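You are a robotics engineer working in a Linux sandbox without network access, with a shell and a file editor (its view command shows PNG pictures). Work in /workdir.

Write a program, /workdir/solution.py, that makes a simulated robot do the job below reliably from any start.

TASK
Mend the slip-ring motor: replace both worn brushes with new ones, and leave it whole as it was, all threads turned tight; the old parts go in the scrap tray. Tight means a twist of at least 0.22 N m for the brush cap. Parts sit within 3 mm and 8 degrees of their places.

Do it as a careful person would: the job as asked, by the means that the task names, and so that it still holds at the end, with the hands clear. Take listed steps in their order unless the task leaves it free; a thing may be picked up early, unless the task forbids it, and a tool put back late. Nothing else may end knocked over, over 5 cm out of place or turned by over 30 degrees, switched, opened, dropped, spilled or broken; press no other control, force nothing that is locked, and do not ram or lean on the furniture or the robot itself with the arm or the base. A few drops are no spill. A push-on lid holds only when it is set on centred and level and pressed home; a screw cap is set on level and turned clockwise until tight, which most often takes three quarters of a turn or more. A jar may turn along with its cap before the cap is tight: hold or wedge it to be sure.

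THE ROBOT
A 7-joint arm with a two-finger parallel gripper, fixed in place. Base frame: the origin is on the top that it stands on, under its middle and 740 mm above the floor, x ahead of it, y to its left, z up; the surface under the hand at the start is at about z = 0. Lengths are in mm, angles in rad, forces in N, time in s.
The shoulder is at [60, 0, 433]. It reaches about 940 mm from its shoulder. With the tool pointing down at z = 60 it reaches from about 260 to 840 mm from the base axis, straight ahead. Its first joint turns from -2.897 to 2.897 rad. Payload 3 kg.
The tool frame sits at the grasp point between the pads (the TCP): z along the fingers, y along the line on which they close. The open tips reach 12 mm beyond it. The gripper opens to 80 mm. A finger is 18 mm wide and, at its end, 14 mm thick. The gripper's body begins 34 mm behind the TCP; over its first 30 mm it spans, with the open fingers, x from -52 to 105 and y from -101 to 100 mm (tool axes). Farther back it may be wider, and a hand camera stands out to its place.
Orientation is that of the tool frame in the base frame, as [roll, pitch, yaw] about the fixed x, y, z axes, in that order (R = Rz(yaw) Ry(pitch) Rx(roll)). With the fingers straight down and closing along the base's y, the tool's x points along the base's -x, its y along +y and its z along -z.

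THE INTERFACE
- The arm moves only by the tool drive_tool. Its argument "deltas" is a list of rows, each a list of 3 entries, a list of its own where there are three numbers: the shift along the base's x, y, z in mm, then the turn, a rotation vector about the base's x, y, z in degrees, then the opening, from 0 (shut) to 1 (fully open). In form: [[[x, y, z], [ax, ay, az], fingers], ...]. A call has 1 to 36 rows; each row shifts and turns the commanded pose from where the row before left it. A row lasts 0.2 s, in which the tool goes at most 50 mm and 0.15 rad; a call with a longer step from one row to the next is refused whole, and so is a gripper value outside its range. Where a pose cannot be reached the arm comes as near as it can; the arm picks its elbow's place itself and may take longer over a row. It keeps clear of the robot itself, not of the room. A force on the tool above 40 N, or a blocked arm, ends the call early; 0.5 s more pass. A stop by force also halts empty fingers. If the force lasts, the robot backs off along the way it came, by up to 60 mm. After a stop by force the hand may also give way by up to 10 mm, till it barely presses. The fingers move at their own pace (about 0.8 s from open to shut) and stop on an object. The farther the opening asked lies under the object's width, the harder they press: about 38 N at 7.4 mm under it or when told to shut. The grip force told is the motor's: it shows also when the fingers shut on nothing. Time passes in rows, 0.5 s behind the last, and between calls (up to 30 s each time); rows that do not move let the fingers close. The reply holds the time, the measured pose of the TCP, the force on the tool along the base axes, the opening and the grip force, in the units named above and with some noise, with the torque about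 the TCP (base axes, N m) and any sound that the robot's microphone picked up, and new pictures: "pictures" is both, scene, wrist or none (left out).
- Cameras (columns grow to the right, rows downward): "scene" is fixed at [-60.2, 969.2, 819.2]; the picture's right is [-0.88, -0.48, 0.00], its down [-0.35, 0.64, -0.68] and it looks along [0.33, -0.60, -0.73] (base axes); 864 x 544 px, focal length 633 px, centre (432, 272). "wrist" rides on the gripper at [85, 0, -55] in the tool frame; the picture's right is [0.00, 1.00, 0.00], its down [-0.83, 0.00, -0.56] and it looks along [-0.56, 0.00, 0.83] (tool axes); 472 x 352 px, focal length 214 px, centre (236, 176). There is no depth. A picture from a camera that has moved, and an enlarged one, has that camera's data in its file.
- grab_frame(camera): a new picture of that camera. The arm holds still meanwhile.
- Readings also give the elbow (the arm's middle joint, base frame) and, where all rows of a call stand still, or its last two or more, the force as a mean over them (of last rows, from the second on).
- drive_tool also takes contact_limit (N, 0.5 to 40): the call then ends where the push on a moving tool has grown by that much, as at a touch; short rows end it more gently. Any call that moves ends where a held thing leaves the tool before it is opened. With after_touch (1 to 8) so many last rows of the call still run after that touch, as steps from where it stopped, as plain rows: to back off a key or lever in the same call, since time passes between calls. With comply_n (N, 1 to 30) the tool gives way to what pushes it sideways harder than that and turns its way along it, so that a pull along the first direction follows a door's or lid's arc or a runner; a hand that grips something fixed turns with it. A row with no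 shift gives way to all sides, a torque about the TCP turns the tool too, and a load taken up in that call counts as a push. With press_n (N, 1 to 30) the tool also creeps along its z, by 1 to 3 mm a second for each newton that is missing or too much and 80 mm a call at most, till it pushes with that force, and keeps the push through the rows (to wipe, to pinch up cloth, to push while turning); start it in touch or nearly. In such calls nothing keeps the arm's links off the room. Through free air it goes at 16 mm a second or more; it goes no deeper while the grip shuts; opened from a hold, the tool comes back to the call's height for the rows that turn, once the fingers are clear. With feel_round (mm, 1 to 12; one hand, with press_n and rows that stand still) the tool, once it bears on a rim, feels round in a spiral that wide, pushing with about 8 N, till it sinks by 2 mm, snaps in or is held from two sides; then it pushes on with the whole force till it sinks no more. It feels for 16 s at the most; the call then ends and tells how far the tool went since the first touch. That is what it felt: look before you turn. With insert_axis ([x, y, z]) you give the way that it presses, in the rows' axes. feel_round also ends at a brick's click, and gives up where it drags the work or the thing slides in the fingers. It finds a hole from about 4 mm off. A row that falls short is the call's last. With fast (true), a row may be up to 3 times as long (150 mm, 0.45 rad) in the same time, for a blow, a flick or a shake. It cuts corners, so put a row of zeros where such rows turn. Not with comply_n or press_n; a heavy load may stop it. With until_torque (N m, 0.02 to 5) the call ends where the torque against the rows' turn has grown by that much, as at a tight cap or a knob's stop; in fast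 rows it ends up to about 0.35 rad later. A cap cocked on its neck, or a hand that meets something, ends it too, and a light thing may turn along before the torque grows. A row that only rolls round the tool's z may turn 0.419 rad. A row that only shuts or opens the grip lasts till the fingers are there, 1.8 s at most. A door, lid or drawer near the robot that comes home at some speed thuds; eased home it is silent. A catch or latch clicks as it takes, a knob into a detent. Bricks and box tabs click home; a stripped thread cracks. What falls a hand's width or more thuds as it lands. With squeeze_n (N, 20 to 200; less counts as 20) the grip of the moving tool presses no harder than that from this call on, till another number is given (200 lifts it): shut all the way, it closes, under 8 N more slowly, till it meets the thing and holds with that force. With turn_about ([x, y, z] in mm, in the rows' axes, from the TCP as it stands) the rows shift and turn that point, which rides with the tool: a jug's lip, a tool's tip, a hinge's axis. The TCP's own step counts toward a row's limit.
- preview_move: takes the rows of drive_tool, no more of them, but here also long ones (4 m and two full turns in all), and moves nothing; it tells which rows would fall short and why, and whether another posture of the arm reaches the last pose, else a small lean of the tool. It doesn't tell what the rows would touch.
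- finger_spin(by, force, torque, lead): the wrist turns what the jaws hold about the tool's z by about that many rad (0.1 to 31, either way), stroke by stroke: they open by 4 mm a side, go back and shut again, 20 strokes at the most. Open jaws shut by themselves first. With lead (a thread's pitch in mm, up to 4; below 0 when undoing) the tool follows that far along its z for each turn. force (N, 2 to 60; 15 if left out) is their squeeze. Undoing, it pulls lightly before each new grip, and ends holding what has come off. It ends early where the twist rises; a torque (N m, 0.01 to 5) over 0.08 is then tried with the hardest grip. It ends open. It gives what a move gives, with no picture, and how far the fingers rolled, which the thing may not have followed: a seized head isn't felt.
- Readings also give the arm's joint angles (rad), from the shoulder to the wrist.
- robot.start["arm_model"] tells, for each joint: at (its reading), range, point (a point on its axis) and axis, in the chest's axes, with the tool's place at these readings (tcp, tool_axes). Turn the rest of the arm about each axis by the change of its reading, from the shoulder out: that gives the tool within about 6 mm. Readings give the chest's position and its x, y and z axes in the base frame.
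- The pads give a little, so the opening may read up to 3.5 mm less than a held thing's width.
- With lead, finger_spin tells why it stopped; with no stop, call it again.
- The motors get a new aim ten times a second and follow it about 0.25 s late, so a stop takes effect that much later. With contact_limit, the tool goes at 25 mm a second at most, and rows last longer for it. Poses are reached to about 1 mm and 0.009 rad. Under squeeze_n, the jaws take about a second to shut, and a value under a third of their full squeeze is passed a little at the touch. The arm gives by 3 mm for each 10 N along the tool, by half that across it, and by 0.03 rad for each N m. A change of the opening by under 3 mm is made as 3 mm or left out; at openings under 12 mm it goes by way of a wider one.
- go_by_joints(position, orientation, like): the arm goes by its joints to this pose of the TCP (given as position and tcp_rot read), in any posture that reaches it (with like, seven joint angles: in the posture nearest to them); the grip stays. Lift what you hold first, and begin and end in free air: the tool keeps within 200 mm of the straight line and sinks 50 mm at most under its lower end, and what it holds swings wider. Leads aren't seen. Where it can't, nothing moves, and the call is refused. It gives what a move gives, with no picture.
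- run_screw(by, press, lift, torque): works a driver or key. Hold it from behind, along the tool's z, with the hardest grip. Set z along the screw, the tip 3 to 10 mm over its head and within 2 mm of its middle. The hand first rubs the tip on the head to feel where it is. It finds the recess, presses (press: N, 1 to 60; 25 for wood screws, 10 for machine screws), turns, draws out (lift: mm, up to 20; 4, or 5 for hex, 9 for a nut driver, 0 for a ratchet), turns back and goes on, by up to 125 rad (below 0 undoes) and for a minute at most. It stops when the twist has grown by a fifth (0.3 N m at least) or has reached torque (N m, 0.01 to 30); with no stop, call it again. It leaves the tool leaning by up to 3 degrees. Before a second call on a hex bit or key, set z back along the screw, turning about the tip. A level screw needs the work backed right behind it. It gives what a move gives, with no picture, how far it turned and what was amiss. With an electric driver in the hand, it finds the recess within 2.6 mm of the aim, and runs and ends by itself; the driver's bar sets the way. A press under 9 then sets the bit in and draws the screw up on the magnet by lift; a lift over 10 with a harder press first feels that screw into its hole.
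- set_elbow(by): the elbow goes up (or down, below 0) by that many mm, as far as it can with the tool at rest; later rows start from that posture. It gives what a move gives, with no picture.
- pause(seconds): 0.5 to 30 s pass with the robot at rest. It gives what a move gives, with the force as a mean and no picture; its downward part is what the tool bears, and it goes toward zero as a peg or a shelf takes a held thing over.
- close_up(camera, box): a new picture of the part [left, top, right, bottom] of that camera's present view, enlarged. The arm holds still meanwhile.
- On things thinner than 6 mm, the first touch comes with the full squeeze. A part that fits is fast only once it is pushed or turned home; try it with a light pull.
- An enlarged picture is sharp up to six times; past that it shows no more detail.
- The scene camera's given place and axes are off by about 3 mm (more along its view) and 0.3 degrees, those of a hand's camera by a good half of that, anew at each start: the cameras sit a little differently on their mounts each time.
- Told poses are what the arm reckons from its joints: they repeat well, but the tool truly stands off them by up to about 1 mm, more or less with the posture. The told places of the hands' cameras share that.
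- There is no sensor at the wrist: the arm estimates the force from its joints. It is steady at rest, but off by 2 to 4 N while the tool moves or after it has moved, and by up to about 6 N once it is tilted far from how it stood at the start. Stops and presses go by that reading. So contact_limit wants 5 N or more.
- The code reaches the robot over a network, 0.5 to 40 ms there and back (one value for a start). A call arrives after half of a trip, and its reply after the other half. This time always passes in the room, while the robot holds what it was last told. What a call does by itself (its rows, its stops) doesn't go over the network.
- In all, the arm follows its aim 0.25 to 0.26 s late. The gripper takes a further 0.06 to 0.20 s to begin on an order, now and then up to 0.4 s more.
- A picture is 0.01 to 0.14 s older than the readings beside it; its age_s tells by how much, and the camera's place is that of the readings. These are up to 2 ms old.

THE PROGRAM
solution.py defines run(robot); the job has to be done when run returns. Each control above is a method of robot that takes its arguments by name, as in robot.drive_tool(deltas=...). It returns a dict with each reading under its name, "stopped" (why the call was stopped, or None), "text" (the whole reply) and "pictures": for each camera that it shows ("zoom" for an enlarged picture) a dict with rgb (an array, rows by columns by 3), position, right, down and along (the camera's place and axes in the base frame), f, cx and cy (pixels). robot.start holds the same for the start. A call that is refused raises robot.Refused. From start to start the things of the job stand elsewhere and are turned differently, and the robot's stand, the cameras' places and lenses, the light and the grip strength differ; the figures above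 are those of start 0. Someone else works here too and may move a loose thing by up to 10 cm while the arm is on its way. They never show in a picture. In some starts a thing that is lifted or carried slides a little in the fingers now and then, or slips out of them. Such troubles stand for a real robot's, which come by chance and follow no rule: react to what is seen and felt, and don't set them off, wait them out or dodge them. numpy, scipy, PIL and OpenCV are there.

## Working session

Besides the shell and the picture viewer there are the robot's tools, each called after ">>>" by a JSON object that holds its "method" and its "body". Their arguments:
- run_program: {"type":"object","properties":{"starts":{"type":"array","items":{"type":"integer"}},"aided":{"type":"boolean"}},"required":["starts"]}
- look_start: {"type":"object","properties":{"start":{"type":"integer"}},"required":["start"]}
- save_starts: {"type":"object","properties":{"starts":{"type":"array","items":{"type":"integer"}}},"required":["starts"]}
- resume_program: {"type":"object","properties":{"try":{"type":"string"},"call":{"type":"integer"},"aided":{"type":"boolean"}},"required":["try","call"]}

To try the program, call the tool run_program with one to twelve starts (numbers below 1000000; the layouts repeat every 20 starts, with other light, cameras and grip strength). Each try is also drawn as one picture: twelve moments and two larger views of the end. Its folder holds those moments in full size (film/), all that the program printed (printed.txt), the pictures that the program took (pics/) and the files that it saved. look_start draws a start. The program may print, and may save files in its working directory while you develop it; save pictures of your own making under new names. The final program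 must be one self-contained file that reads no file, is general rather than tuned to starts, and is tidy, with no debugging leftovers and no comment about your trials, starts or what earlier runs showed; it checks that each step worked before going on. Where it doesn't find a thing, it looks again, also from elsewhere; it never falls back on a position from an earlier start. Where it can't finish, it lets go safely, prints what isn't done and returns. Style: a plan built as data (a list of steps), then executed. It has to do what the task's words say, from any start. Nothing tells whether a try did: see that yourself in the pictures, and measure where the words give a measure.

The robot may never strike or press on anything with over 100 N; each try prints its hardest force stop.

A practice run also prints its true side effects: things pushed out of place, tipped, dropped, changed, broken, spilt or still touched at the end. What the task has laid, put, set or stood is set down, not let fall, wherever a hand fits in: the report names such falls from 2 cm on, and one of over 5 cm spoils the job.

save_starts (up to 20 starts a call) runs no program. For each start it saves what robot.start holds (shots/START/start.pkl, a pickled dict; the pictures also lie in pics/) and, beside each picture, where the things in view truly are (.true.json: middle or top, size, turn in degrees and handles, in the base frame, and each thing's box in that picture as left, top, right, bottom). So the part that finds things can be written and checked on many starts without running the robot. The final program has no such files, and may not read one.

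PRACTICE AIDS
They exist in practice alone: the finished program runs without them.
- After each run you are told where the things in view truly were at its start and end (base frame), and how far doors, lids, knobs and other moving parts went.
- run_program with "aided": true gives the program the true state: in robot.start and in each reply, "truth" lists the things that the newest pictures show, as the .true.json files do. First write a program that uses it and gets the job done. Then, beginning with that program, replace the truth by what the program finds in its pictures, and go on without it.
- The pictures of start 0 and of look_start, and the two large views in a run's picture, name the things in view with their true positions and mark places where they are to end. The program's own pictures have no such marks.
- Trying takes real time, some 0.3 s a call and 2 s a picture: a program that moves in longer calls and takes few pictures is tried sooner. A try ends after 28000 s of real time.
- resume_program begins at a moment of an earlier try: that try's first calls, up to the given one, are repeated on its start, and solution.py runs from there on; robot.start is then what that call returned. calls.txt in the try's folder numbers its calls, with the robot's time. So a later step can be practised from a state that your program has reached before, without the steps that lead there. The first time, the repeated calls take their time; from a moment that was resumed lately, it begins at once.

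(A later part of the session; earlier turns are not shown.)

View /workdir/pics/mx.png

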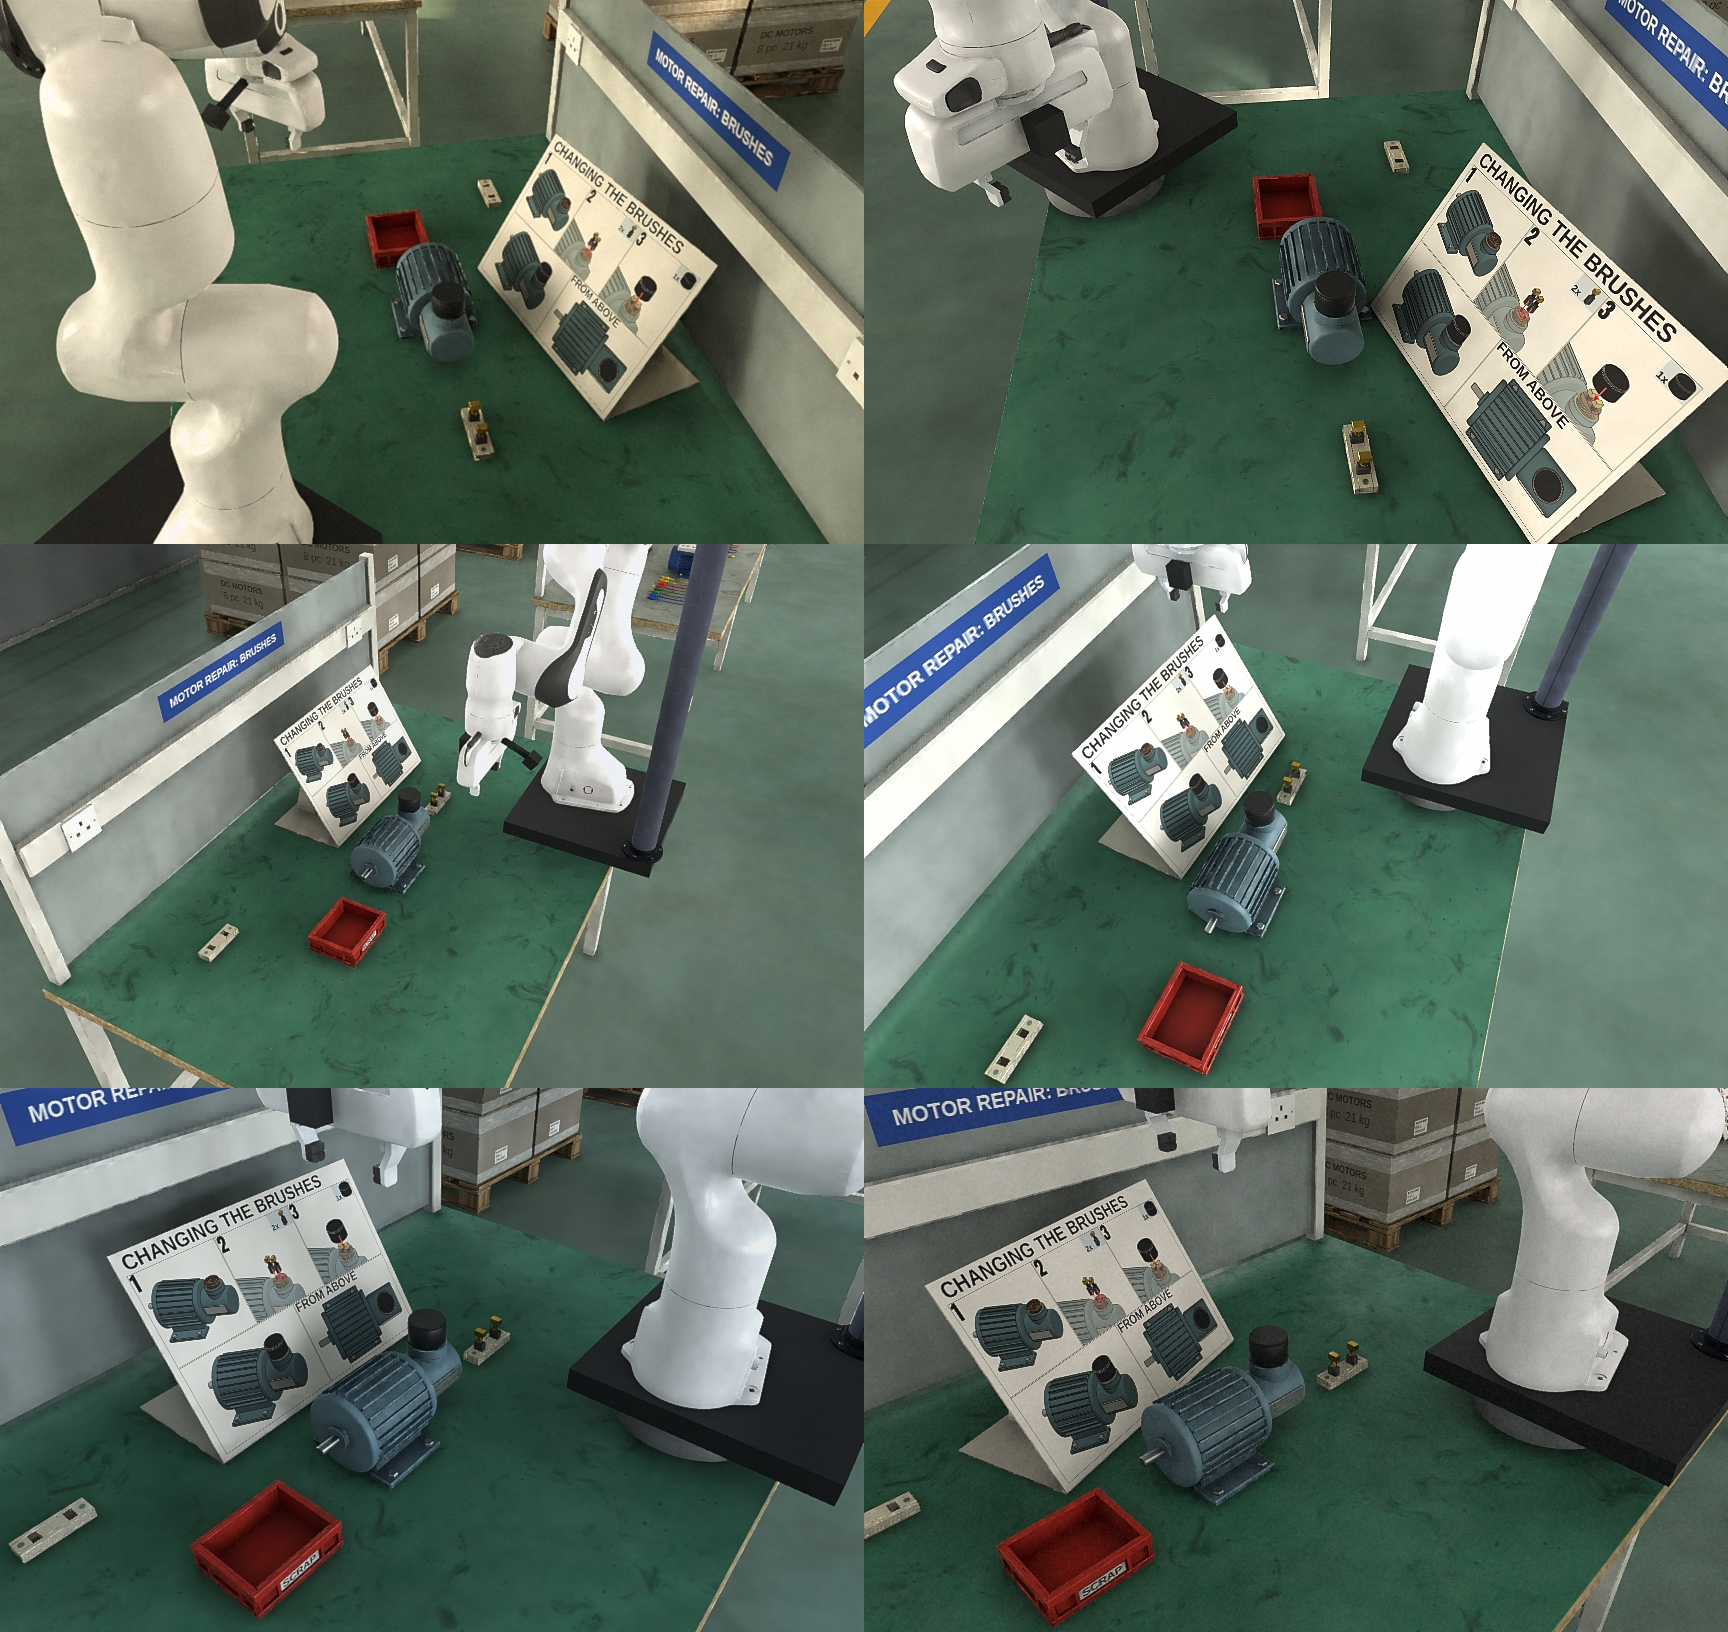

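```bash
cd /workdir; mkdir -p dev; cat > dev/base.py <<'EOF'
import numpy as np
from scipy.spatial.transform import Rotation as Rot
from PIL import Image
import pickle

def down(yaw):
    """Tool pointing down, its x (the camera's side) at the heading yaw."""
    c, s = np.cos(yaw), np.sin(yaw)
    return np.array([[c, s, 0], [s, -c, 0], [0, 0, -1.0]])

class Arm:
    def __init__(s, robot):
        s.r = robot; s.last = robot.start; s.open = s.last['finger_gap']/80; s.n=0
        s.open=min(1,s.open)
    @property
    def p(s): return np.array(s.last['position'], float)
    @property
    def R(s): return Rot.from_euler('xyz', s.last['tcp_rot']).as_matrix()
    def log(s, tag):
        l = s.last
        print(tag, 't', l['clock'], 'p', l['position'], 'rot', l['tcp_rot'], 'F', l['contact_force'], 'M', l['moment'], 'gap', l['finger_gap'], l['grip_force'], 'q', l['joint angles'], 'STOP' if l['stopped'] else '', l['stopped'] or '')
    def rows(s, p, R=None, opening=None, step=40, turn=0.13):
        if opening is not None: s.open = opening
        d = np.array(p, float) - s.p
        rv = np.zeros(3) if R is None else Rot.from_matrix(R @ s.R.T).as_rotvec()
        n = int(max(1, np.ceil(np.linalg.norm(d)/step), np.ceil(np.linalg.norm(rv)/turn)))
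        return [[list(d/n), list(np.degrees(rv)/n), s.open]]*n
    def move(s, p, R=None, opening=None, step=40, turn=0.13, tag='move', **kw):
        rows = s.rows(p, R, opening, step, turn)
        for i in range(0, len(rows), 36):
            s.last = s.r.drive_tool(deltas=rows[i:i+36], **kw)
        s.log(tag)
        return s.last
    def grip(s, opening, **kw):
        s.open = opening
        s.last = s.r.drive_tool(deltas=[[[0,0,0],[0,0,0],opening]]*3, **kw)
        s.log('grip')
    def shot(s, name, cam='wrist', box=None):
        if box is None:
            r = s.r.grab_frame(camera=cam); p = r['pictures'][cam]
        else:
            r = s.r.close_up(camera=cam, box=box); p = r['pictures']['zoom']
        Image.fromarray(p['rgb']).save(name + '.png')
        pickle.dump(dict(pic=p, truth=r.get('truth'), pos=s.last['position'], rot=s.last['tcp_rot'], gap=s.last['finger_gap']), open(name + '.pkl', 'wb'))
        return p
EOF
cat dev/base.py > solution.py; cat >> solution.py <<'EOF'

def run(robot):
    a = Arm(robot)
    print(robot.start['truth'])
    p=a.shot('leaf', 'scene', [120, 85, 405, 405]); print({k:(v if k!='rgb' else v.shape) for k,v in p.items()})
    a.shot('leaf2', 'scene', [225, 140, 365, 270])
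    a.shot('br', 'scene', [420, 200, 490, 265])
    a.shot('cap', 'scene', [365, 215, 455, 305])
    a.move([310, 380, 230], down(np.pi))
    a.shot('w_cap')
    p=a.shot('w_capz', box=[156,116,316,236]); print({k:(v if k!='rgb' else v.shape) for k,v in p.items()})
    a.move([320, 210, 230], down(np.pi))
    a.move([320, 210, 110], down(np.pi))
    a.shot('w_br')
    a.shot('w_brz', box=[156,116,316,236])
    print(a.last['text'])
EOF
```

```text
(no output)
```

>>> {"method": "run_program", "body": {"starts": [0], "aided": true}}

```text
start 0: the program ran to its end; ended at 5 s after 11 calls; force stops 0; side effects: none; picture: runs/002_start0/film.png
truly, at the start (base frame, mm): new brush middle [320.0, 232.0, 27.0], turned -90.0 degrees; new brush middle [320.0, 188.0, 27.0], turned -90.0 degrees; brush cap middle [310.0, 380.0, 135.0], turned -90.0 degrees; scrap tray top [280.0, 710.0, 6.0], turned -90.0 degrees; leaflet middle [502.0, 448.0, 133.0], turned -91.0 degrees
truly, at the end (base frame, mm): new brush middle [320.0, 232.0, 27.0], turned -90.0 degrees; new brush middle [320.0, 188.0, 27.0], turned -90.0 degrees; brush cap middle [310.0, 380.0, 135.0], turned -90.0 degrees; scrap tray top [280.0, 710.0, 6.0], turned -90.0 degrees; leaflet middle [502.0, 448.0, 133.0], turned -91.0 degrees
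[{'name': 'new brush', 'centre': [320.0, 232.0, 27.0], 'size': [10.0, 16.0, 46.0], 'yaw': -90.0, 'tilt': 0, 'foot_top_z': [4.0, 50.0]}, {'name': 'new brush', 'centre': [320.0, 188.0, 27.0], 'size': [10.0, 16.0, 46.0], 'yaw': -90.0, 'tilt': 0, 'foot_top_z': [4.0, 50.0]}, {'name': 'brush cap', 'centre': [310.0, 380.0, 135.0], 'size': [54.0, 54.0, 33.0], 'yaw': -90.0, 'tilt': 0, 'foot_top_z': [119.0, 152.0]}, {'name': 'scrap tray', 'top': [280.0, 710.0, 6.0], 'size': [108.0, 88.0], 'yaw': -90.0}, {'name': 'leaflet', 'centre': [502.0, 448.0, 133.0], 'size': [420.0, 193.0, 265.0], 'yaw': -91.0, 'tilt': 0, 'foot_top_z': [0.0, 265.0]}]
{'position': array([-60.2, 969.2, 819.2]), 'right': array([-0.8768, -0.4808,  0.    ]), 'down': array([-0.3509,  0.6399, -0.6837]), 'along': array([ 0.3287, -0.5995, -0.7298]), 'f': 1075.7, 'cx': 720.1, 'cy': 317.9, 'age_s': 0.03, 'rgb': (544, 864, 3)}
move t 2.3 p [309.6, 379.5, 229.8] rot [-3.14, -0.002, -3.142] F [0.0, 0.6, -0.2] M [-0.06, -0.06, 0.09] gap 80.1 0.0 q [0.871, 0.105, 0.115, 2.553, -0.026, 0.487, 1.009]  
{'position': array([223.3, 378.7, 286.1]), 'right': array([-2.0e-04,  1.0e+00, -2.4e-03]), 'down': array([0.8277, 0.0015, 0.5613]), 'along': array([ 0.5613, -0.0018, -0.8277]), 'f': 627.5, 'cx': 236.0, 'cy': 176.0, 'age_s': 0.017, 'rgb': (352, 472, 3)}
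move t 4.0 p [320.0, 209.5, 229.6] rot [3.138, -0.002, -3.14] F [-0.9, 0.4, 0.0] M [-0.03, -0.16, -0.04] gap 80.1 0.0 q [0.7, -0.19, -0.024, 2.936, -0.003, 0.394, 0.677]  
move t 5.1 p [319.6, 210.4, 109.7] rot [3.142, -0.002, 3.141] F [0.0, 0.3, 0.9] M [-0.1, -0.16, -0.06] gap 80.1 0.2 q [0.681, 0.335, 0.007, 2.852, 0.024, -0.044, 0.661]  
clock: 5.1
position: [319.6, 210.4, 109.7]
tcp_rot: [3.142, -0.002, 3.141]
contact_force: [0.0, 0.3, 0.9]
moment: [-0.1, -0.16, -0.06]
finger_gap: 80.1
grip_force: 0.2
joint angles: [0.681, 0.335, 0.007, 2.852, 0.024, -0.044, 0.661]
elbow: [201.0, 114.8, 704.3]
joints allow a turn about the tool's z of: [2.269, -5.236]
chest position: [0.1, -0.2, 433.1]
chest axes: [[1.0, 0.0, 0.0], [0.0, 1.0, 0.0], [0.0, 0.0, 1.0]]
```

```bash
cd /workdir; ls -R runs/002_start0; cat runs/002_start0/calls.txt; cat > dev/mont.py <<'EOF'
import sys
from PIL import Image
out=sys.argv[1]; cols=int(sys.argv[2]); sc=float(sys.argv[3]); fs=sys.argv[4:]
ims=[Image.open(f).convert('RGB') for f in fs]
ims=[i.resize((int(i.width*sc),int(i.height*sc)),Image.LANCZOS) for i in ims]
w=max(i.width for i in ims);h=max(i.height for i in ims)
M=Image.new('RGB',(w*cols,h*((len(ims)+cols-1)//cols)))
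for k,i in enumerate(ims): M.paste(i,((k%cols)*w,(k//cols)*h))
M.save(out)
EOF
d=$(dirname $(find runs/002_start0 -name leaf.png)); python3 dev/mont.py pics/a.png 2 1 $d/leaf.png $d/leaf2.png $d/br.png $d/cap.png;  python3 dev/mont.py pics/b.png 2 1.5 $d/w_cap.png $d/w_capz.png $d/w_br.png $d/w_brz.png
```

```text
runs/002_start0:
br.pkl
br.png
calls.txt
cap.pkl
cap.png
film
film.png
leaf.pkl
leaf.png
leaf2.pkl
leaf2.png
pics
printed.txt
solution.py
w_br.pkl
w_br.png
w_brz.pkl
w_brz.png
w_cap.pkl
w_cap.png
w_capz.pkl
w_capz.png

runs/002_start0/film:
00_0s.png
01_0s.png
02_0s.png
03_5s.png
04_5s.png
05_5s.png
06_5s.png
07_5s.png
08_5s.png
09_5s.png
10_5s.png
11_5s.png

runs/002_start0/pics:
000_scene.json
000_scene.png
000_wrist.json
000_wrist.png
001_zoom.json
001_zoom.png
002_zoom.json
002_zoom.png
003_zoom.json
003_zoom.png
004_zoom.json
004_zoom.png
006_wrist.json
006_wrist.png
007_zoom.json
007_zoom.png
011_wrist.json
011_wrist.png
012_zoom.json
012_zoom.png
1 0.0 s close_up
2 0.2 s close_up
3 0.5 s close_up
4 0.7 s close_up
5 2.3 s drive_tool
6 2.3 s grab_frame
7 2.4 s close_up
8 4.0 s drive_tool
9 5.1 s drive_tool
10 5.2 s grab_frame
11 5.2 s close_up
```

View /workdir/pics/a.png

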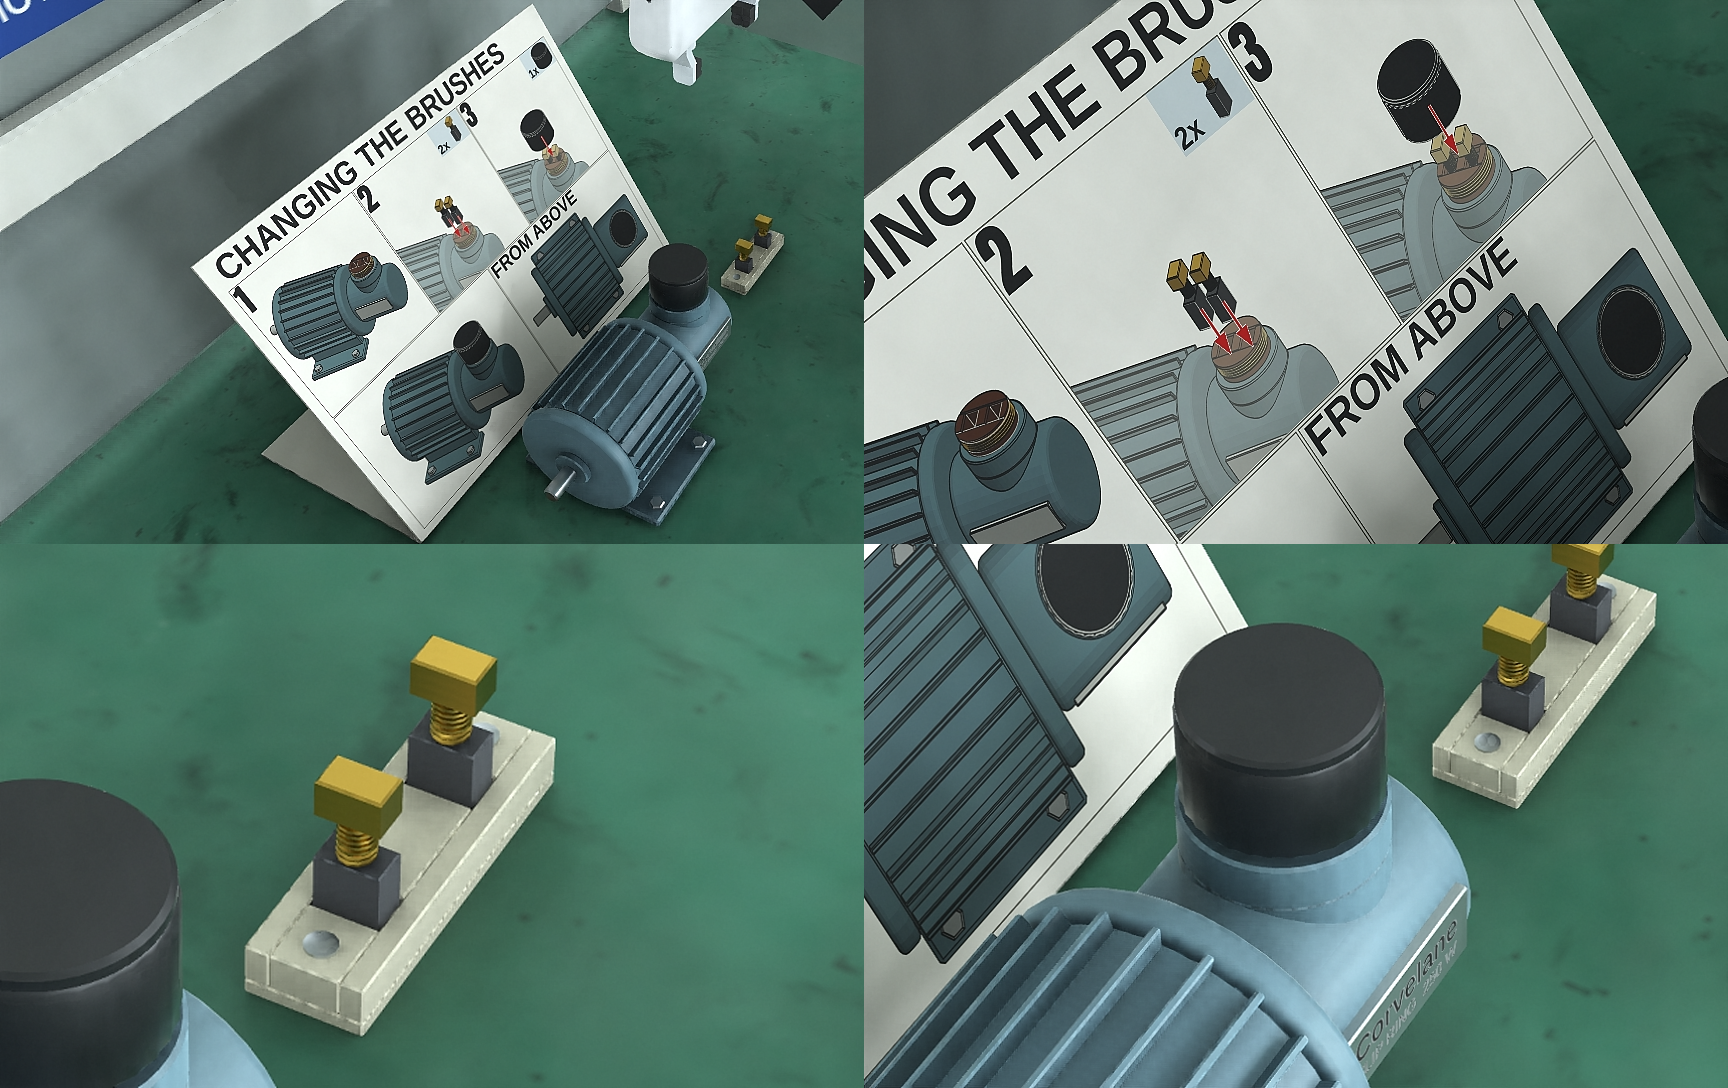

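View /workdir/pics/b.png

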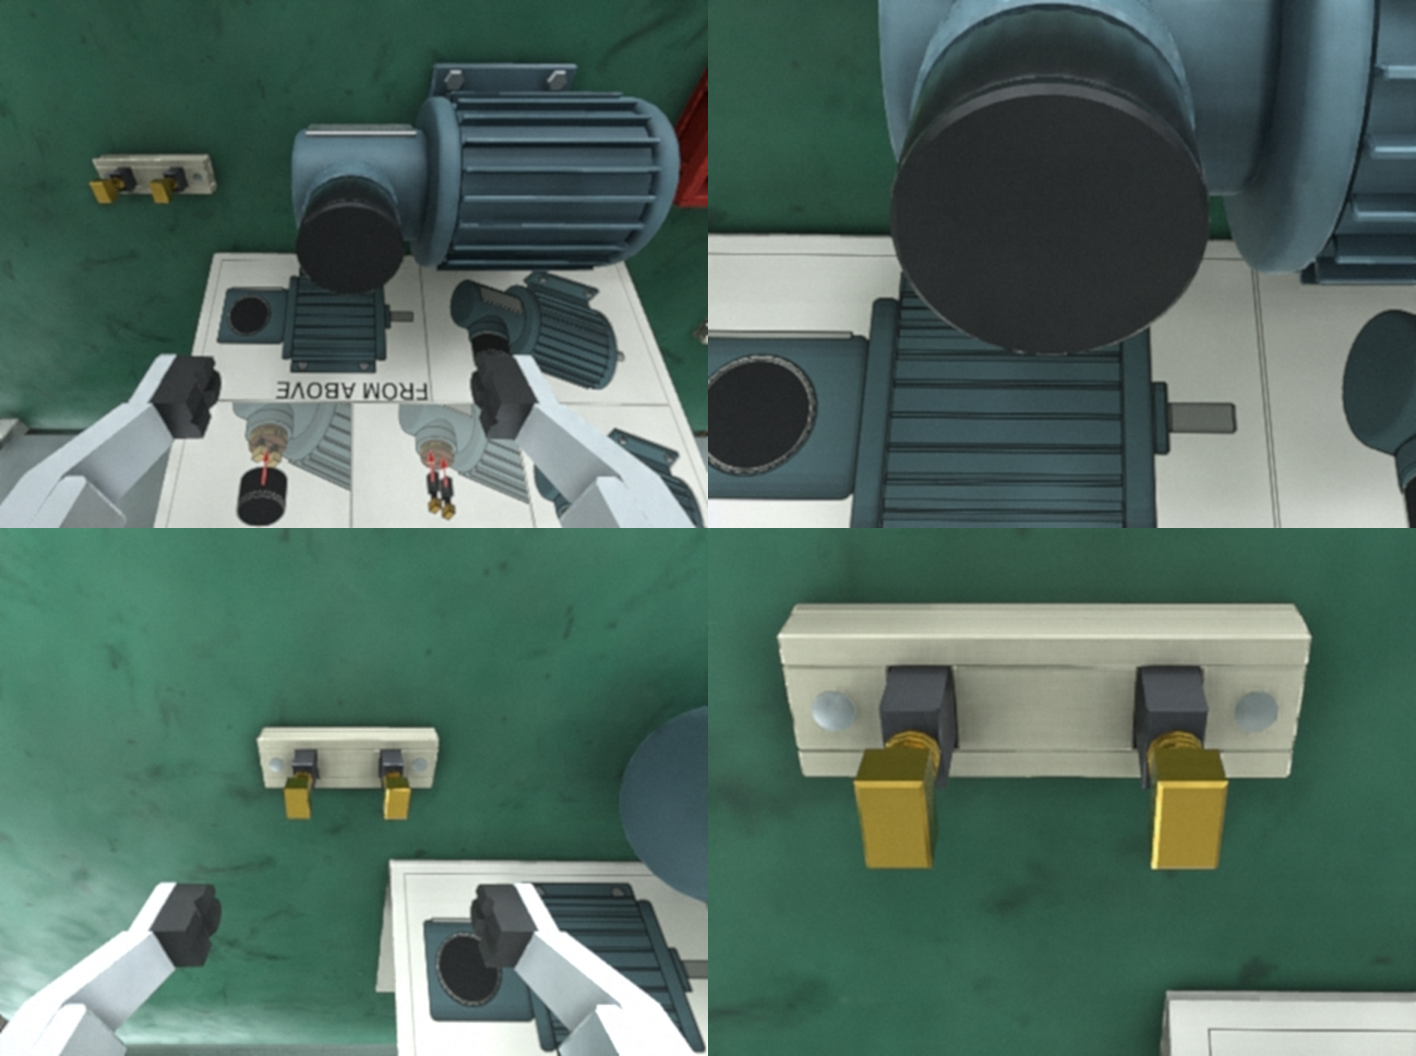

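```bash
cd /workdir; cat dev/base.py > solution.py; cat >> solution.py <<'EOF'

def run(robot):
    a = Arm(robot)
    a.move([310, 380, 230], down(np.pi))
    a.move([310, 380, 141], down(np.pi), step=20)
    a.move([310, 380, 141], down(np.pi), step=20)
    a.shot('w0')
    for i in range(4):
        a.last = robot.finger_spin(by=-3.14, force=30, torque=1.0, lead=-3)
        print(a.last['text']); print([k for k in a.last])
        a.log('spin')
        a.shot(f's{i}', 'scene', [365, 200, 455, 290])
        if a.last['finger_gap']<56: break
EOF
```

```text
(no output)
```

>>> {"method": "run_program", "body": {"starts": [0], "aided": true}}

```text
start 0: the program ran to its end; ended at 85 s after 12 calls; force stops 0; side effects: none; picture: runs/003_start0/film.png
truly, at the start (base frame, mm): new brush middle [320.0, 232.0, 27.0], turned -90.0 degrees; new brush middle [320.0, 188.0, 27.0], turned -90.0 degrees; brush cap middle [310.0, 380.0, 135.0], turned -90.0 degrees; scrap tray top [280.0, 710.0, 6.0], turned -90.0 degrees; leaflet middle [502.0, 448.0, 133.0], turned -91.0 degrees
truly, at the end (base frame, mm): new brush middle [320.0, 232.0, 27.0], turned -90.0 degrees; new brush middle [320.0, 188.0, 27.0], turned -90.0 degrees; brush cap middle [310.0, 380.0, 139.0], turned -88.0 degrees; scrap tray top [280.0, 710.0, 6.0], turned -90.0 degrees; leaflet middle [502.0, 448.0, 133.0], turned -91.0 degrees; scrap tray middle [280.0, 710.0, 20.0], turned -90.0 degrees
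2, 0.408, -1.559]  
clock: 38.1
position: [309.3, 379.9, 143.4]
tcp_rot: [-3.133, -0.005, 0.012]
contact_force: [0.2, 0.4, 0.2]
mean force: [0.1, 0.59, 0.01]
moment: [-0.09, 0.03, -0.05]
finger_gap: 68.3
grip_force: 0.1
joint angles: [0.197, 0.485, 0.656, 2.468, -0.841, 0.389, -1.56]
elbow: [251.9, 89.1, 682.1]
chest position: [0.1, -0.2, 433.1]
chest axes: [[1.0, 0.0, 0.0], [0.0, 1.0, 0.0], [0.0, 0.0, 1.0]]
fingers rolled: -3.142
strokes: 3
['stopped', 'text', 'clock', 'position', 'tcp_rot', 'contact_force', 'mean force', 'moment', 'finger_gap', 'grip_force', 'joint angles', 'elbow', 'chest position', 'chest axes', 'fingers rolled', 'strokes', 'truth', 'pictures']
spin t 38.1 p [309.3, 379.9, 143.4] rot [-3.133, -0.005, 0.012] F [0.2, 0.4, 0.2] M [-0.09, 0.03, -0.05] gap 68.3 0.1 q [0.197, 0.485, 0.656, 2.468, -0.841, 0.389, -1.56]  
clock: 61.1
position: [309.8, 380.0, 143.9]
tcp_rot: [-3.114, 0.004, 0.021]
contact_force: [0.4, -0.1, -0.1]
mean force: [0.3, 0.15, -0.18]
moment: [0.09, -0.07, -0.07]
finger_gap: 68.3
grip_force: 0.2
joint angles: [0.178, 0.489, 0.665, 2.475, -0.84, 0.368, -1.58]
elbow: [253.3, 86.0, 682.1]
chest position: [0.1, -0.2, 433.1]
chest axes: [[1.0, 0.0, 0.0], [0.0, 1.0, 0.0], [0.0, 0.0, 1.0]]
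fingers rolled: -3.142
strokes: 3
['stopped', 'text', 'clock', 'position', 'tcp_rot', 'contact_force', 'mean force', 'moment', 'finger_gap', 'grip_force', 'joint angles', 'elbow', 'chest position', 'chest axes', 'fingers rolled', 'strokes', 'truth', 'pictures']
spin t 61.1 p [309.8, 380.0, 143.9] rot [-3.114, 0.004, 0.021] F [0.4, -0.1, -0.1] M [0.09, -0.07, -0.07] gap 68.3 0.2 q [0.178, 0.489, 0.665, 2.475, -0.84, 0.368, -1.58]  
clock: 84.9
position: [309.2, 380.1, 145.3]
tcp_rot: [-3.129, 0.004, 0.031]
contact_force: [0.3, -0.1, 0.2]
mean force: [0.24, -0.08, 0.15]
moment: [-0.02, 0.03, -0.14]
finger_gap: 68.3
grip_force: 0.2
joint angles: [0.168, 0.49, 0.682, 2.47, -0.834, 0.396, -1.59]
elbow: [254.0, 86.1, 682.1]
chest position: [0.1, -0.2, 433.1]
chest axes: [[1.0, 0.0, 0.0], [0.0, 1.0, 0.0], [0.0, 0.0, 1.0]]
fingers rolled: -3.142
strokes: 3
['stopped', 'text', 'clock', 'position', 'tcp_rot', 'contact_force', 'mean force', 'moment', 'finger_gap', 'grip_force', 'joint angles', 'elbow', 'chest position', 'chest axes', 'fingers rolled', 'strokes', 'truth', 'pictures']
spin t 84.9 p [309.2, 380.1, 145.3] rot [-3.129, 0.004, 0.031] F [0.3, -0.1, 0.2] M [-0.02, 0.03, -0.14] gap 68.3 0.2 q [0.168, 0.49, 0.682, 2.47, -0.834, 0.396, -1.59]
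```

```bash
cd /workdir; d=runs/003_start0; grep -E '^(move|spin|grip)' $d/printed.txt; head -22 $d/printed.txt | tail -19; python3 dev/mont.py pics/a.png 2 0.6 $d/s0.png $d/s1.png $d/s2.png $d/s3.png; python3 -c "
import pickle
for i in range(4): print([t for t in pickle.load(open('$d/s%d.pkl'%i,'rb'))['truth'] if 'cap' in t['name'] or 'worn' in t['name']])"
```

```text
move t 1.3 p [309.5, 379.5, 229.3] rot [-3.14, -0.002, -3.142] F [-0.2, 0.0, 0.7] M [0.02, -0.13, -0.05] gap 80.1 0.0 q [0.871, 0.106, 0.115, 2.553, -0.026, 0.485, 1.009]  
move t 2.9 p [310.7, 380.4, 141.5] rot [3.142, -0.002, -3.142] F [1.1, 0.3, -1.0] M [-0.1, -0.01, 0.13] gap 80.1 0.0 q [0.894, 0.367, 0.075, 2.517, -0.101, 0.262, 1.063]  
move t 3.6 p [309.5, 379.9, 140.0] rot [3.142, -0.002, -3.142] F [0.9, 0.2, -0.7] M [-0.02, 0.02, 0.14] gap 80.1 0.0 q [0.895, 0.368, 0.073, 2.52, -0.103, 0.257, 1.065]  
grip_force: 0.0
spin t 15.1 p [309.5, 380.3, 142.0] rot [3.131, -0.005, 0.004] F [0.2, -0.3, 0.0] M [0.08, -0.01, -0.12] gap 68.3 0.0 q [0.22, 0.485, 0.642, 2.459, -0.822, 0.408, -1.559]  
grip_force: 0.1
spin t 38.1 p [309.3, 379.9, 143.4] rot [-3.133, -0.005, 0.012] F [0.2, 0.4, 0.2] M [-0.09, 0.03, -0.05] gap 68.3 0.1 q [0.197, 0.485, 0.656, 2.468, -0.841, 0.389, -1.56]  
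grip_force: 0.2
spin t 61.1 p [309.8, 380.0, 143.9] rot [-3.114, 0.004, 0.021] F [0.4, -0.1, -0.1] M [0.09, -0.07, -0.07] gap 68.3 0.2 q [0.178, 0.489, 0.665, 2.475, -0.84, 0.368, -1.58]  
grip_force: 0.2
spin t 84.9 p [309.2, 380.1, 145.3] rot [-3.129, 0.004, 0.031] F [0.3, -0.1, 0.2] M [-0.02, 0.03, -0.14] gap 68.3 0.2 q [0.168, 0.49, 0.682, 2.47, -0.834, 0.396, -1.59]  
clock: 15.1
position: [309.5, 380.3, 142.0]
tcp_rot: [3.131, -0.005, 0.004]
contact_force: [0.2, -0.3, 0.0]
mean force: [0.19, -0.5, 0.0]
moment: [0.08, -0.01, -0.12]
finger_gap: 68.3
grip_force: 0.0
joint angles: [0.22, 0.485, 0.642, 2.459, -0.822, 0.408, -1.559]
elbow: [250.0, 93.0, 682.1]
chest position: [0.1, -0.2, 433.1]
chest axes: [[1.0, 0.0, 0.0], [0.0, 1.0, 0.0], [0.0, 0.0, 1.0]]
fingers rolled: -3.142
strokes: 2
['stopped', 'text', 'clock', 'position', 'tcp_rot', 'contact_force', 'mean force', 'moment', 'finger_gap', 'grip_force', 'joint angles', 'elbow', 'chest position', 'chest axes', 'fingers rolled', 'strokes', 'truth', 'pictures']
spin t 15.1 p [309.5, 380.3, 142.0] rot [3.131, -0.005, 0.004] F [0.2, -0.3, 0.0] M [0.08, -0.01, -0.12] gap 68.3 0.0 q [0.22, 0.485, 0.642, 2.459, -0.822, 0.408, -1.559]  
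clock: 38.1
position: [309.3, 379.9, 143.4]
tcp_rot: [-3.133, -0.005, 0.012]
[{'name': 'brush cap', 'centre': [310.0, 380.0, 136.0], 'size': [54.0, 54.0, 33.0], 'yaw': 90.0, 'tilt': 0, 'foot_top_z': [120.0, 153.0]}]
[{'name': 'brush cap', 'centre': [310.0, 380.0, 137.0], 'size': [54.0, 54.0, 33.0], 'yaw': -89.0, 'tilt': 0, 'foot_top_z': [121.0, 154.0]}]
[{'name': 'brush cap', 'centre': [310.0, 380.0, 138.0], 'size': [54.0, 54.0, 33.0], 'yaw': 91.0, 'tilt': 0, 'foot_top_z': [122.0, 155.0]}]
[{'name': 'brush cap', 'centre': [310.0, 380.0, 139.0], 'size': [54.0, 54.0, 33.0], 'yaw': -88.0, 'tilt': 0, 'foot_top_z': [123.0, 156.0]}]
```

View /workdir/pics/a.png

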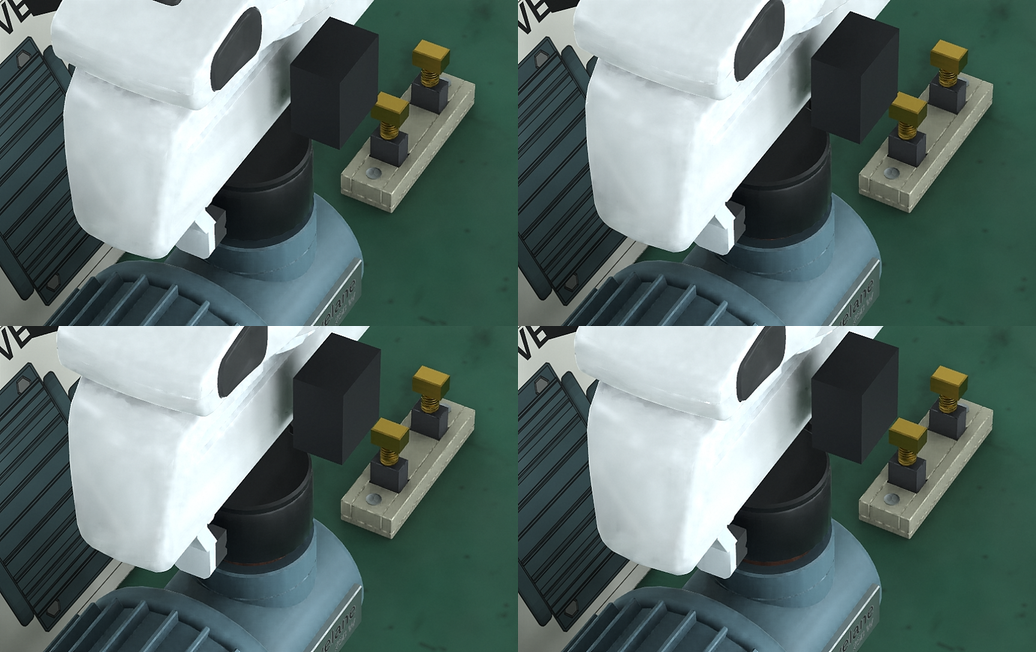

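```bash
cd /workdir; cat dev/base.py > solution.py; cat >> solution.py <<'EOF'

def run(robot):
    a = Arm(robot)
    a.last = robot.finger_spin(by=-20, force=30, torque=1.0, lead=-2)
    print(a.last['text'])
    a.log('spin')
    a.shot(f's0', 'scene', [365, 200, 455, 290])
    if a.last['finger_gap']<56:
        a.open=0
        a.move(a.p+[0,0,60], step=10, contact_limit=15)
        a.shot(f's1', 'scene', [365, 200, 455, 290])
EOF
```

```text
(no output)
```

>>> {"method": "resume_program", "body": {"try": "003_start0", "call": 12, "aided": true}}

```text
start 0: the program ran to its end; ended at 110 s after 4 calls; force stops 0; side effects: brush cap is still touched; picture: runs/004_start0/film.png
truly, at the start (base frame, mm): new brush middle [320.0, 232.0, 27.0], turned -90.0 degrees; new brush middle [320.0, 188.0, 27.0], turned -90.0 degrees; brush cap middle [310.0, 380.0, 135.0], turned -90.0 degrees; scrap tray top [280.0, 710.0, 6.0], turned -90.0 degrees; leaflet middle [502.0, 448.0, 133.0], turned -91.0 degrees
truly, at the end (base frame, mm): new brush middle [320.0, 232.0, 27.0], turned -90.0 degrees; new brush middle [320.0, 188.0, 27.0], turned -90.0 degrees; brush cap middle [310.0, 380.0, 206.0], turned -157.0 degrees; worn brush middle [310.0, 390.0, 125.0], turned -90.0 degrees; worn brush middle [310.0, 370.0, 125.0], turned -90.0 degrees; scrap tray top [280.0, 710.0, 6.0], turned -90.0 degrees; leaflet middle [502.0, 448.0, 133.0], turned -91.0 degrees; scrap tray middle [280.0, 710.0, 20.0], turned -90.0 degrees
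clock: 106.7
position: [309.7, 380.1, 151.6]
tcp_rot: [-3.129, -0.011, 1.953]
contact_force: [0.8, 0.2, -0.2]
moment: [-0.07, -0.06, -0.02]
finger_gap: 53.7
grip_force: 31.1
joint angles: [-0.152, 0.674, 0.984, 2.431, -1.1, 0.606, -3.358]
elbow: [300.0, 33.1, 652.0]
chest position: [0.1, -0.2, 433.1]
chest axes: [[1.0, 0.0, 0.0], [0.0, 1.0, 0.0], [0.0, 0.0, 1.0]]
fingers rolled: -5.061
strokes: 3
stopped: it has come off its thread and is still held
spin t 106.7 p [309.7, 380.1, 151.6] rot [-3.129, -0.011, 1.953] F [0.8, 0.2, -0.2] M [-0.07, -0.06, -0.02] gap 53.7 31.1 q [-0.152, 0.674, 0.984, 2.431, -1.1, 0.606, -3.358] STOP it has come off its thread and is still held
move t 109.9 p [309.7, 379.9, 211.6] rot [-3.129, -0.011, 1.953] F [-0.4, -0.4, -0.2] M [-0.02, -0.1, -0.02] gap 53.7 31.2 q [-0.351, 0.569, 1.234, 2.482, -0.909, 0.679, -3.478]
```

```bash
cd /workdir; cat dev/base.py > solution.py; cat >> solution.py <<'EOF'

def run(robot):
    a = Arm(robot); a.open=0
    a.shot('h0')
    a.shot('s0', 'scene', [365, 200, 455, 290])
    a.move(a.p, down(0))
    a.move(a.p, down(-np.pi/2))
    a.move([180,480,210])
    a.move([180,480,45])
    a.move([180,480,10], step=4, contact_limit=6)
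    a.grip(1)
    a.move([180,480,120])
    a.shot('c0')
    a.move([180,480,230])
    a.move([310,380,200], down(-np.pi/2))
    a.shot('w1'); a.shot('w1z', box=[176,131,296,221])
    a.move([310,380,200], down(np.pi))
    a.shot('w2'); a.shot('w2z', box=[176,131,296,221])
    a.shot('s1', 'scene', [375, 215, 445, 275])
    a.move([380,380,200], down(np.pi))
    a.shot('w3'); a.shot('w3z', box=[156,0,316,120])
    print(a.last['truth'])
EOF
```

```text
(no output)
```

>>> {"method": "resume_program", "body": {"try": "004_start0", "call": 16, "aided": true}}

```text
start 0: the program ran to its end; ended at 132 s after 21 calls; force stops 2, the hardest at 391 N; side effects: none; picture: runs/005_start0/film.png
truly, at the start (base frame, mm): new brush middle [320.0, 232.0, 27.0], turned -90.0 degrees; new brush middle [320.0, 188.0, 27.0], turned -90.0 degrees; brush cap middle [310.0, 380.0, 135.0], turned -90.0 degrees; scrap tray top [280.0, 710.0, 6.0], turned -90.0 degrees; leaflet middle [502.0, 448.0, 133.0], turned -91.0 degrees
truly, at the end (base frame, mm): new brush middle [320.0, 232.0, 27.0], turned -90.0 degrees; new brush middle [320.0, 188.0, 27.0], turned -90.0 degrees; brush cap middle [194.0, 470.0, 17.0], turned 1.0 degrees; worn brush middle [310.0, 390.0, 125.0], turned -90.0 degrees; worn brush middle [310.0, 370.0, 125.0], turned -90.0 degrees; scrap tray top [280.0, 710.0, 6.0], turned -90.0 degrees; leaflet middle [502.0, 448.0, 133.0], turned -91.0 degrees; scrap tray middle [280.0, 710.0, 20.0], turned -90.0 degrees
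are from after the stop); the commanded pose is now the measured one
move t 121.0 p [177.7, 473.7, 63.4] rot [-3.065, 0.0, -1.555] F [-1.3, 1.7, 0.5] M [-0.04, -0.12, 0.08] gap 53.7 31.4 q [0.998, 0.679, 0.223, 2.271, -0.892, 0.272, 0.456] STOP stopped in row 1: the force on the tool passed its limit at 391 N (the readings are from after the stop); the commanded pose is now the measured one
grip t 123.1 p [178.5, 473.6, 63.5] rot [-3.063, -0.002, -1.557] F [-0.1, -0.8, 0.3] M [0.06, -0.06, 0.05] gap 79.7 0.1 q [0.998, 0.679, 0.223, 2.269, -0.892, 0.276, 0.456]  
move t 124.1 p [178.5, 476.4, 118.5] rot [-3.054, -0.017, -1.557] F [0.5, 0.1, -0.3] M [-0.05, -0.08, -0.04] gap 79.7 0.1 q [0.904, 0.534, 0.349, 2.334, -0.763, 0.386, 0.344]  
move t 125.3 p [180.4, 479.8, 230.0] rot [-3.054, -0.017, -1.557] F [0.2, 1.0, -0.1] M [-0.07, -0.03, -0.09] gap 79.7 0.1 q [0.717, 0.239, 0.597, 2.407, -0.421, 0.567, 0.073]  
move t 126.8 p [309.7, 380.1, 199.8] rot [3.14, 0.002, -1.567] F [-0.9, 1.5, 0.2] M [-0.28, -0.24, -0.07] gap 79.7 0.1 q [0.407, 0.225, 0.538, 2.543, -0.281, 0.417, -0.384]  
move t 130.2 p [310.1, 380.5, 199.7] rot [3.138, -0.003, 3.138] F [-0.4, -0.7, -0.1] M [0.02, -0.13, -0.01] gap 79.7 0.1 q [0.667, 0.201, 0.298, 2.546, -0.134, 0.405, 1.087]  
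move t 131.6 p [379.7, 379.6, 199.3] rot [-3.135, -0.004, 3.142] F [-0.2, 0.8, -0.1] M [-0.07, -0.19, -0.05] gap 79.7 0.1 q [0.604, 0.286, 0.248, 2.403, -0.159, 0.473, 0.984]  
[{'name': 'new brush', 'centre': [320.0, 232.0, 27.0], 'size': [10.0, 16.0, 46.0], 'yaw': -90.0, 'tilt': 0, 'foot_top_z': [4.0, 50.0]}, {'name': 'new brush', 'centre': [320.0, 188.0, 27.0], 'size': [10.0, 16.0, 46.0], 'yaw': -90.0, 'tilt': 0, 'foot_top_z': [4.0, 50.0]}, {'name': 'brush cap', 'centre': [194.0, 470.0, 17.0], 'size': [54.0, 54.0, 33.0], 'yaw': 1.0, 'tilt': 0, 'foot_top_z': [0.0, 33.0]}, {'name': 'worn brush', 'centre': [310.0, 390.0, 125.0], 'size': [10.0, 16.0, 46.0], 'yaw': -90.0, 'tilt': 0, 'foot_top_z': [102.0, 148.0]}, {'name': 'worn brush', 'centre': [310.0, 370.0, 125.0], 'size': [10.0, 16.0, 46.0], 'yaw': -90.0, 'tilt': 0, 'foot_top_z': [102.0, 148.0]}, {'name': 'scrap tray', 'top': [280.0, 710.0, 6.0], 'size': [108.0, 88.0], 'yaw': -90.0}, {'name': 'leaflet', 'centre': [502.0, 448.0, 133.0], 'size': [420.0, 193.0, 265.0], 'yaw': -91.0, 'tilt': 0, 'foot_top_z': [0.0, 265.0]}, {'name': 'scrap tray', 'centre': [280.0, 710.0, 20.0], 'size': [120.0, 100.0, 40.0], 'yaw': -90.0, 'tilt': 0, 'foot_top_z': [0.0, 40.0]}]
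```

```bash
cd /workdir; d=runs/005_start0; grep -E '^(move|spin|grip)' $d/printed.txt | head -6; python3 dev/mont.py pics/a.png 3 1.2 $d/h0.png $d/c0.png $d/w1.png $d/w1z.png $d/w2z.png $d/w3z.png
```

```text
move t 114.0 p [310.3, 380.2, 211.7] rot [3.14, 0.0, 0.006] F [-0.1, 0.6, -0.3] M [-0.02, -0.01, -0.07] gap 53.7 31.5 q [-0.037, 0.293, 0.953, 2.525, -0.515, 0.501, -1.791]  
move t 117.1 p [309.8, 380.0, 212.1] rot [-3.138, 0.001, -1.569] F [0.1, -0.4, -1.3] M [0.02, -0.07, 0.0] gap 53.7 32.2 q [0.262, 0.204, 0.682, 2.546, -0.302, 0.45, -0.367]  
move t 118.9 p [179.6, 480.3, 209.9] rot [-3.136, 0.0, -1.576] F [0.1, 0.2, -0.5] M [0.03, -0.17, -0.05] gap 53.7 32.0 q [0.597, 0.325, 0.686, 2.402, -0.429, 0.522, 0.066]  
move t 120.5 p [177.3, 477.6, 71.4] rot [-3.037, 0.0, -1.55] F [-9.0, 1.7, -12.5] M [-0.17, -0.69, 0.25] gap 53.7 31.2 q [1.028, 0.653, 0.209, 2.272, -0.894, 0.288, 0.469] STOP stopped in row 5: the force on the tool passed its limit at 256 N (the readings are from after the stop); the commanded pose is now the measured one
move t 121.0 p [177.7, 473.7, 63.4] rot [-3.065, 0.0, -1.555] F [-1.3, 1.7, 0.5] M [-0.04, -0.12, 0.08] gap 53.7 31.4 q [0.998, 0.679, 0.223, 2.271, -0.892, 0.272, 0.456] STOP stopped in row 1: the force on the tool passed its limit at 391 N (the readings are from after the stop); the commanded pose is now the measured one
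grip t 123.1 p [178.5, 473.6, 63.5] rot [-3.063, -0.002, -1.557] F [-0.1, -0.8, 0.3] M [0.06, -0.06, 0.05] gap 79.7 0.1 q [0.998, 0.679, 0.223, 2.269, -0.892, 0.276, 0.456]  
```

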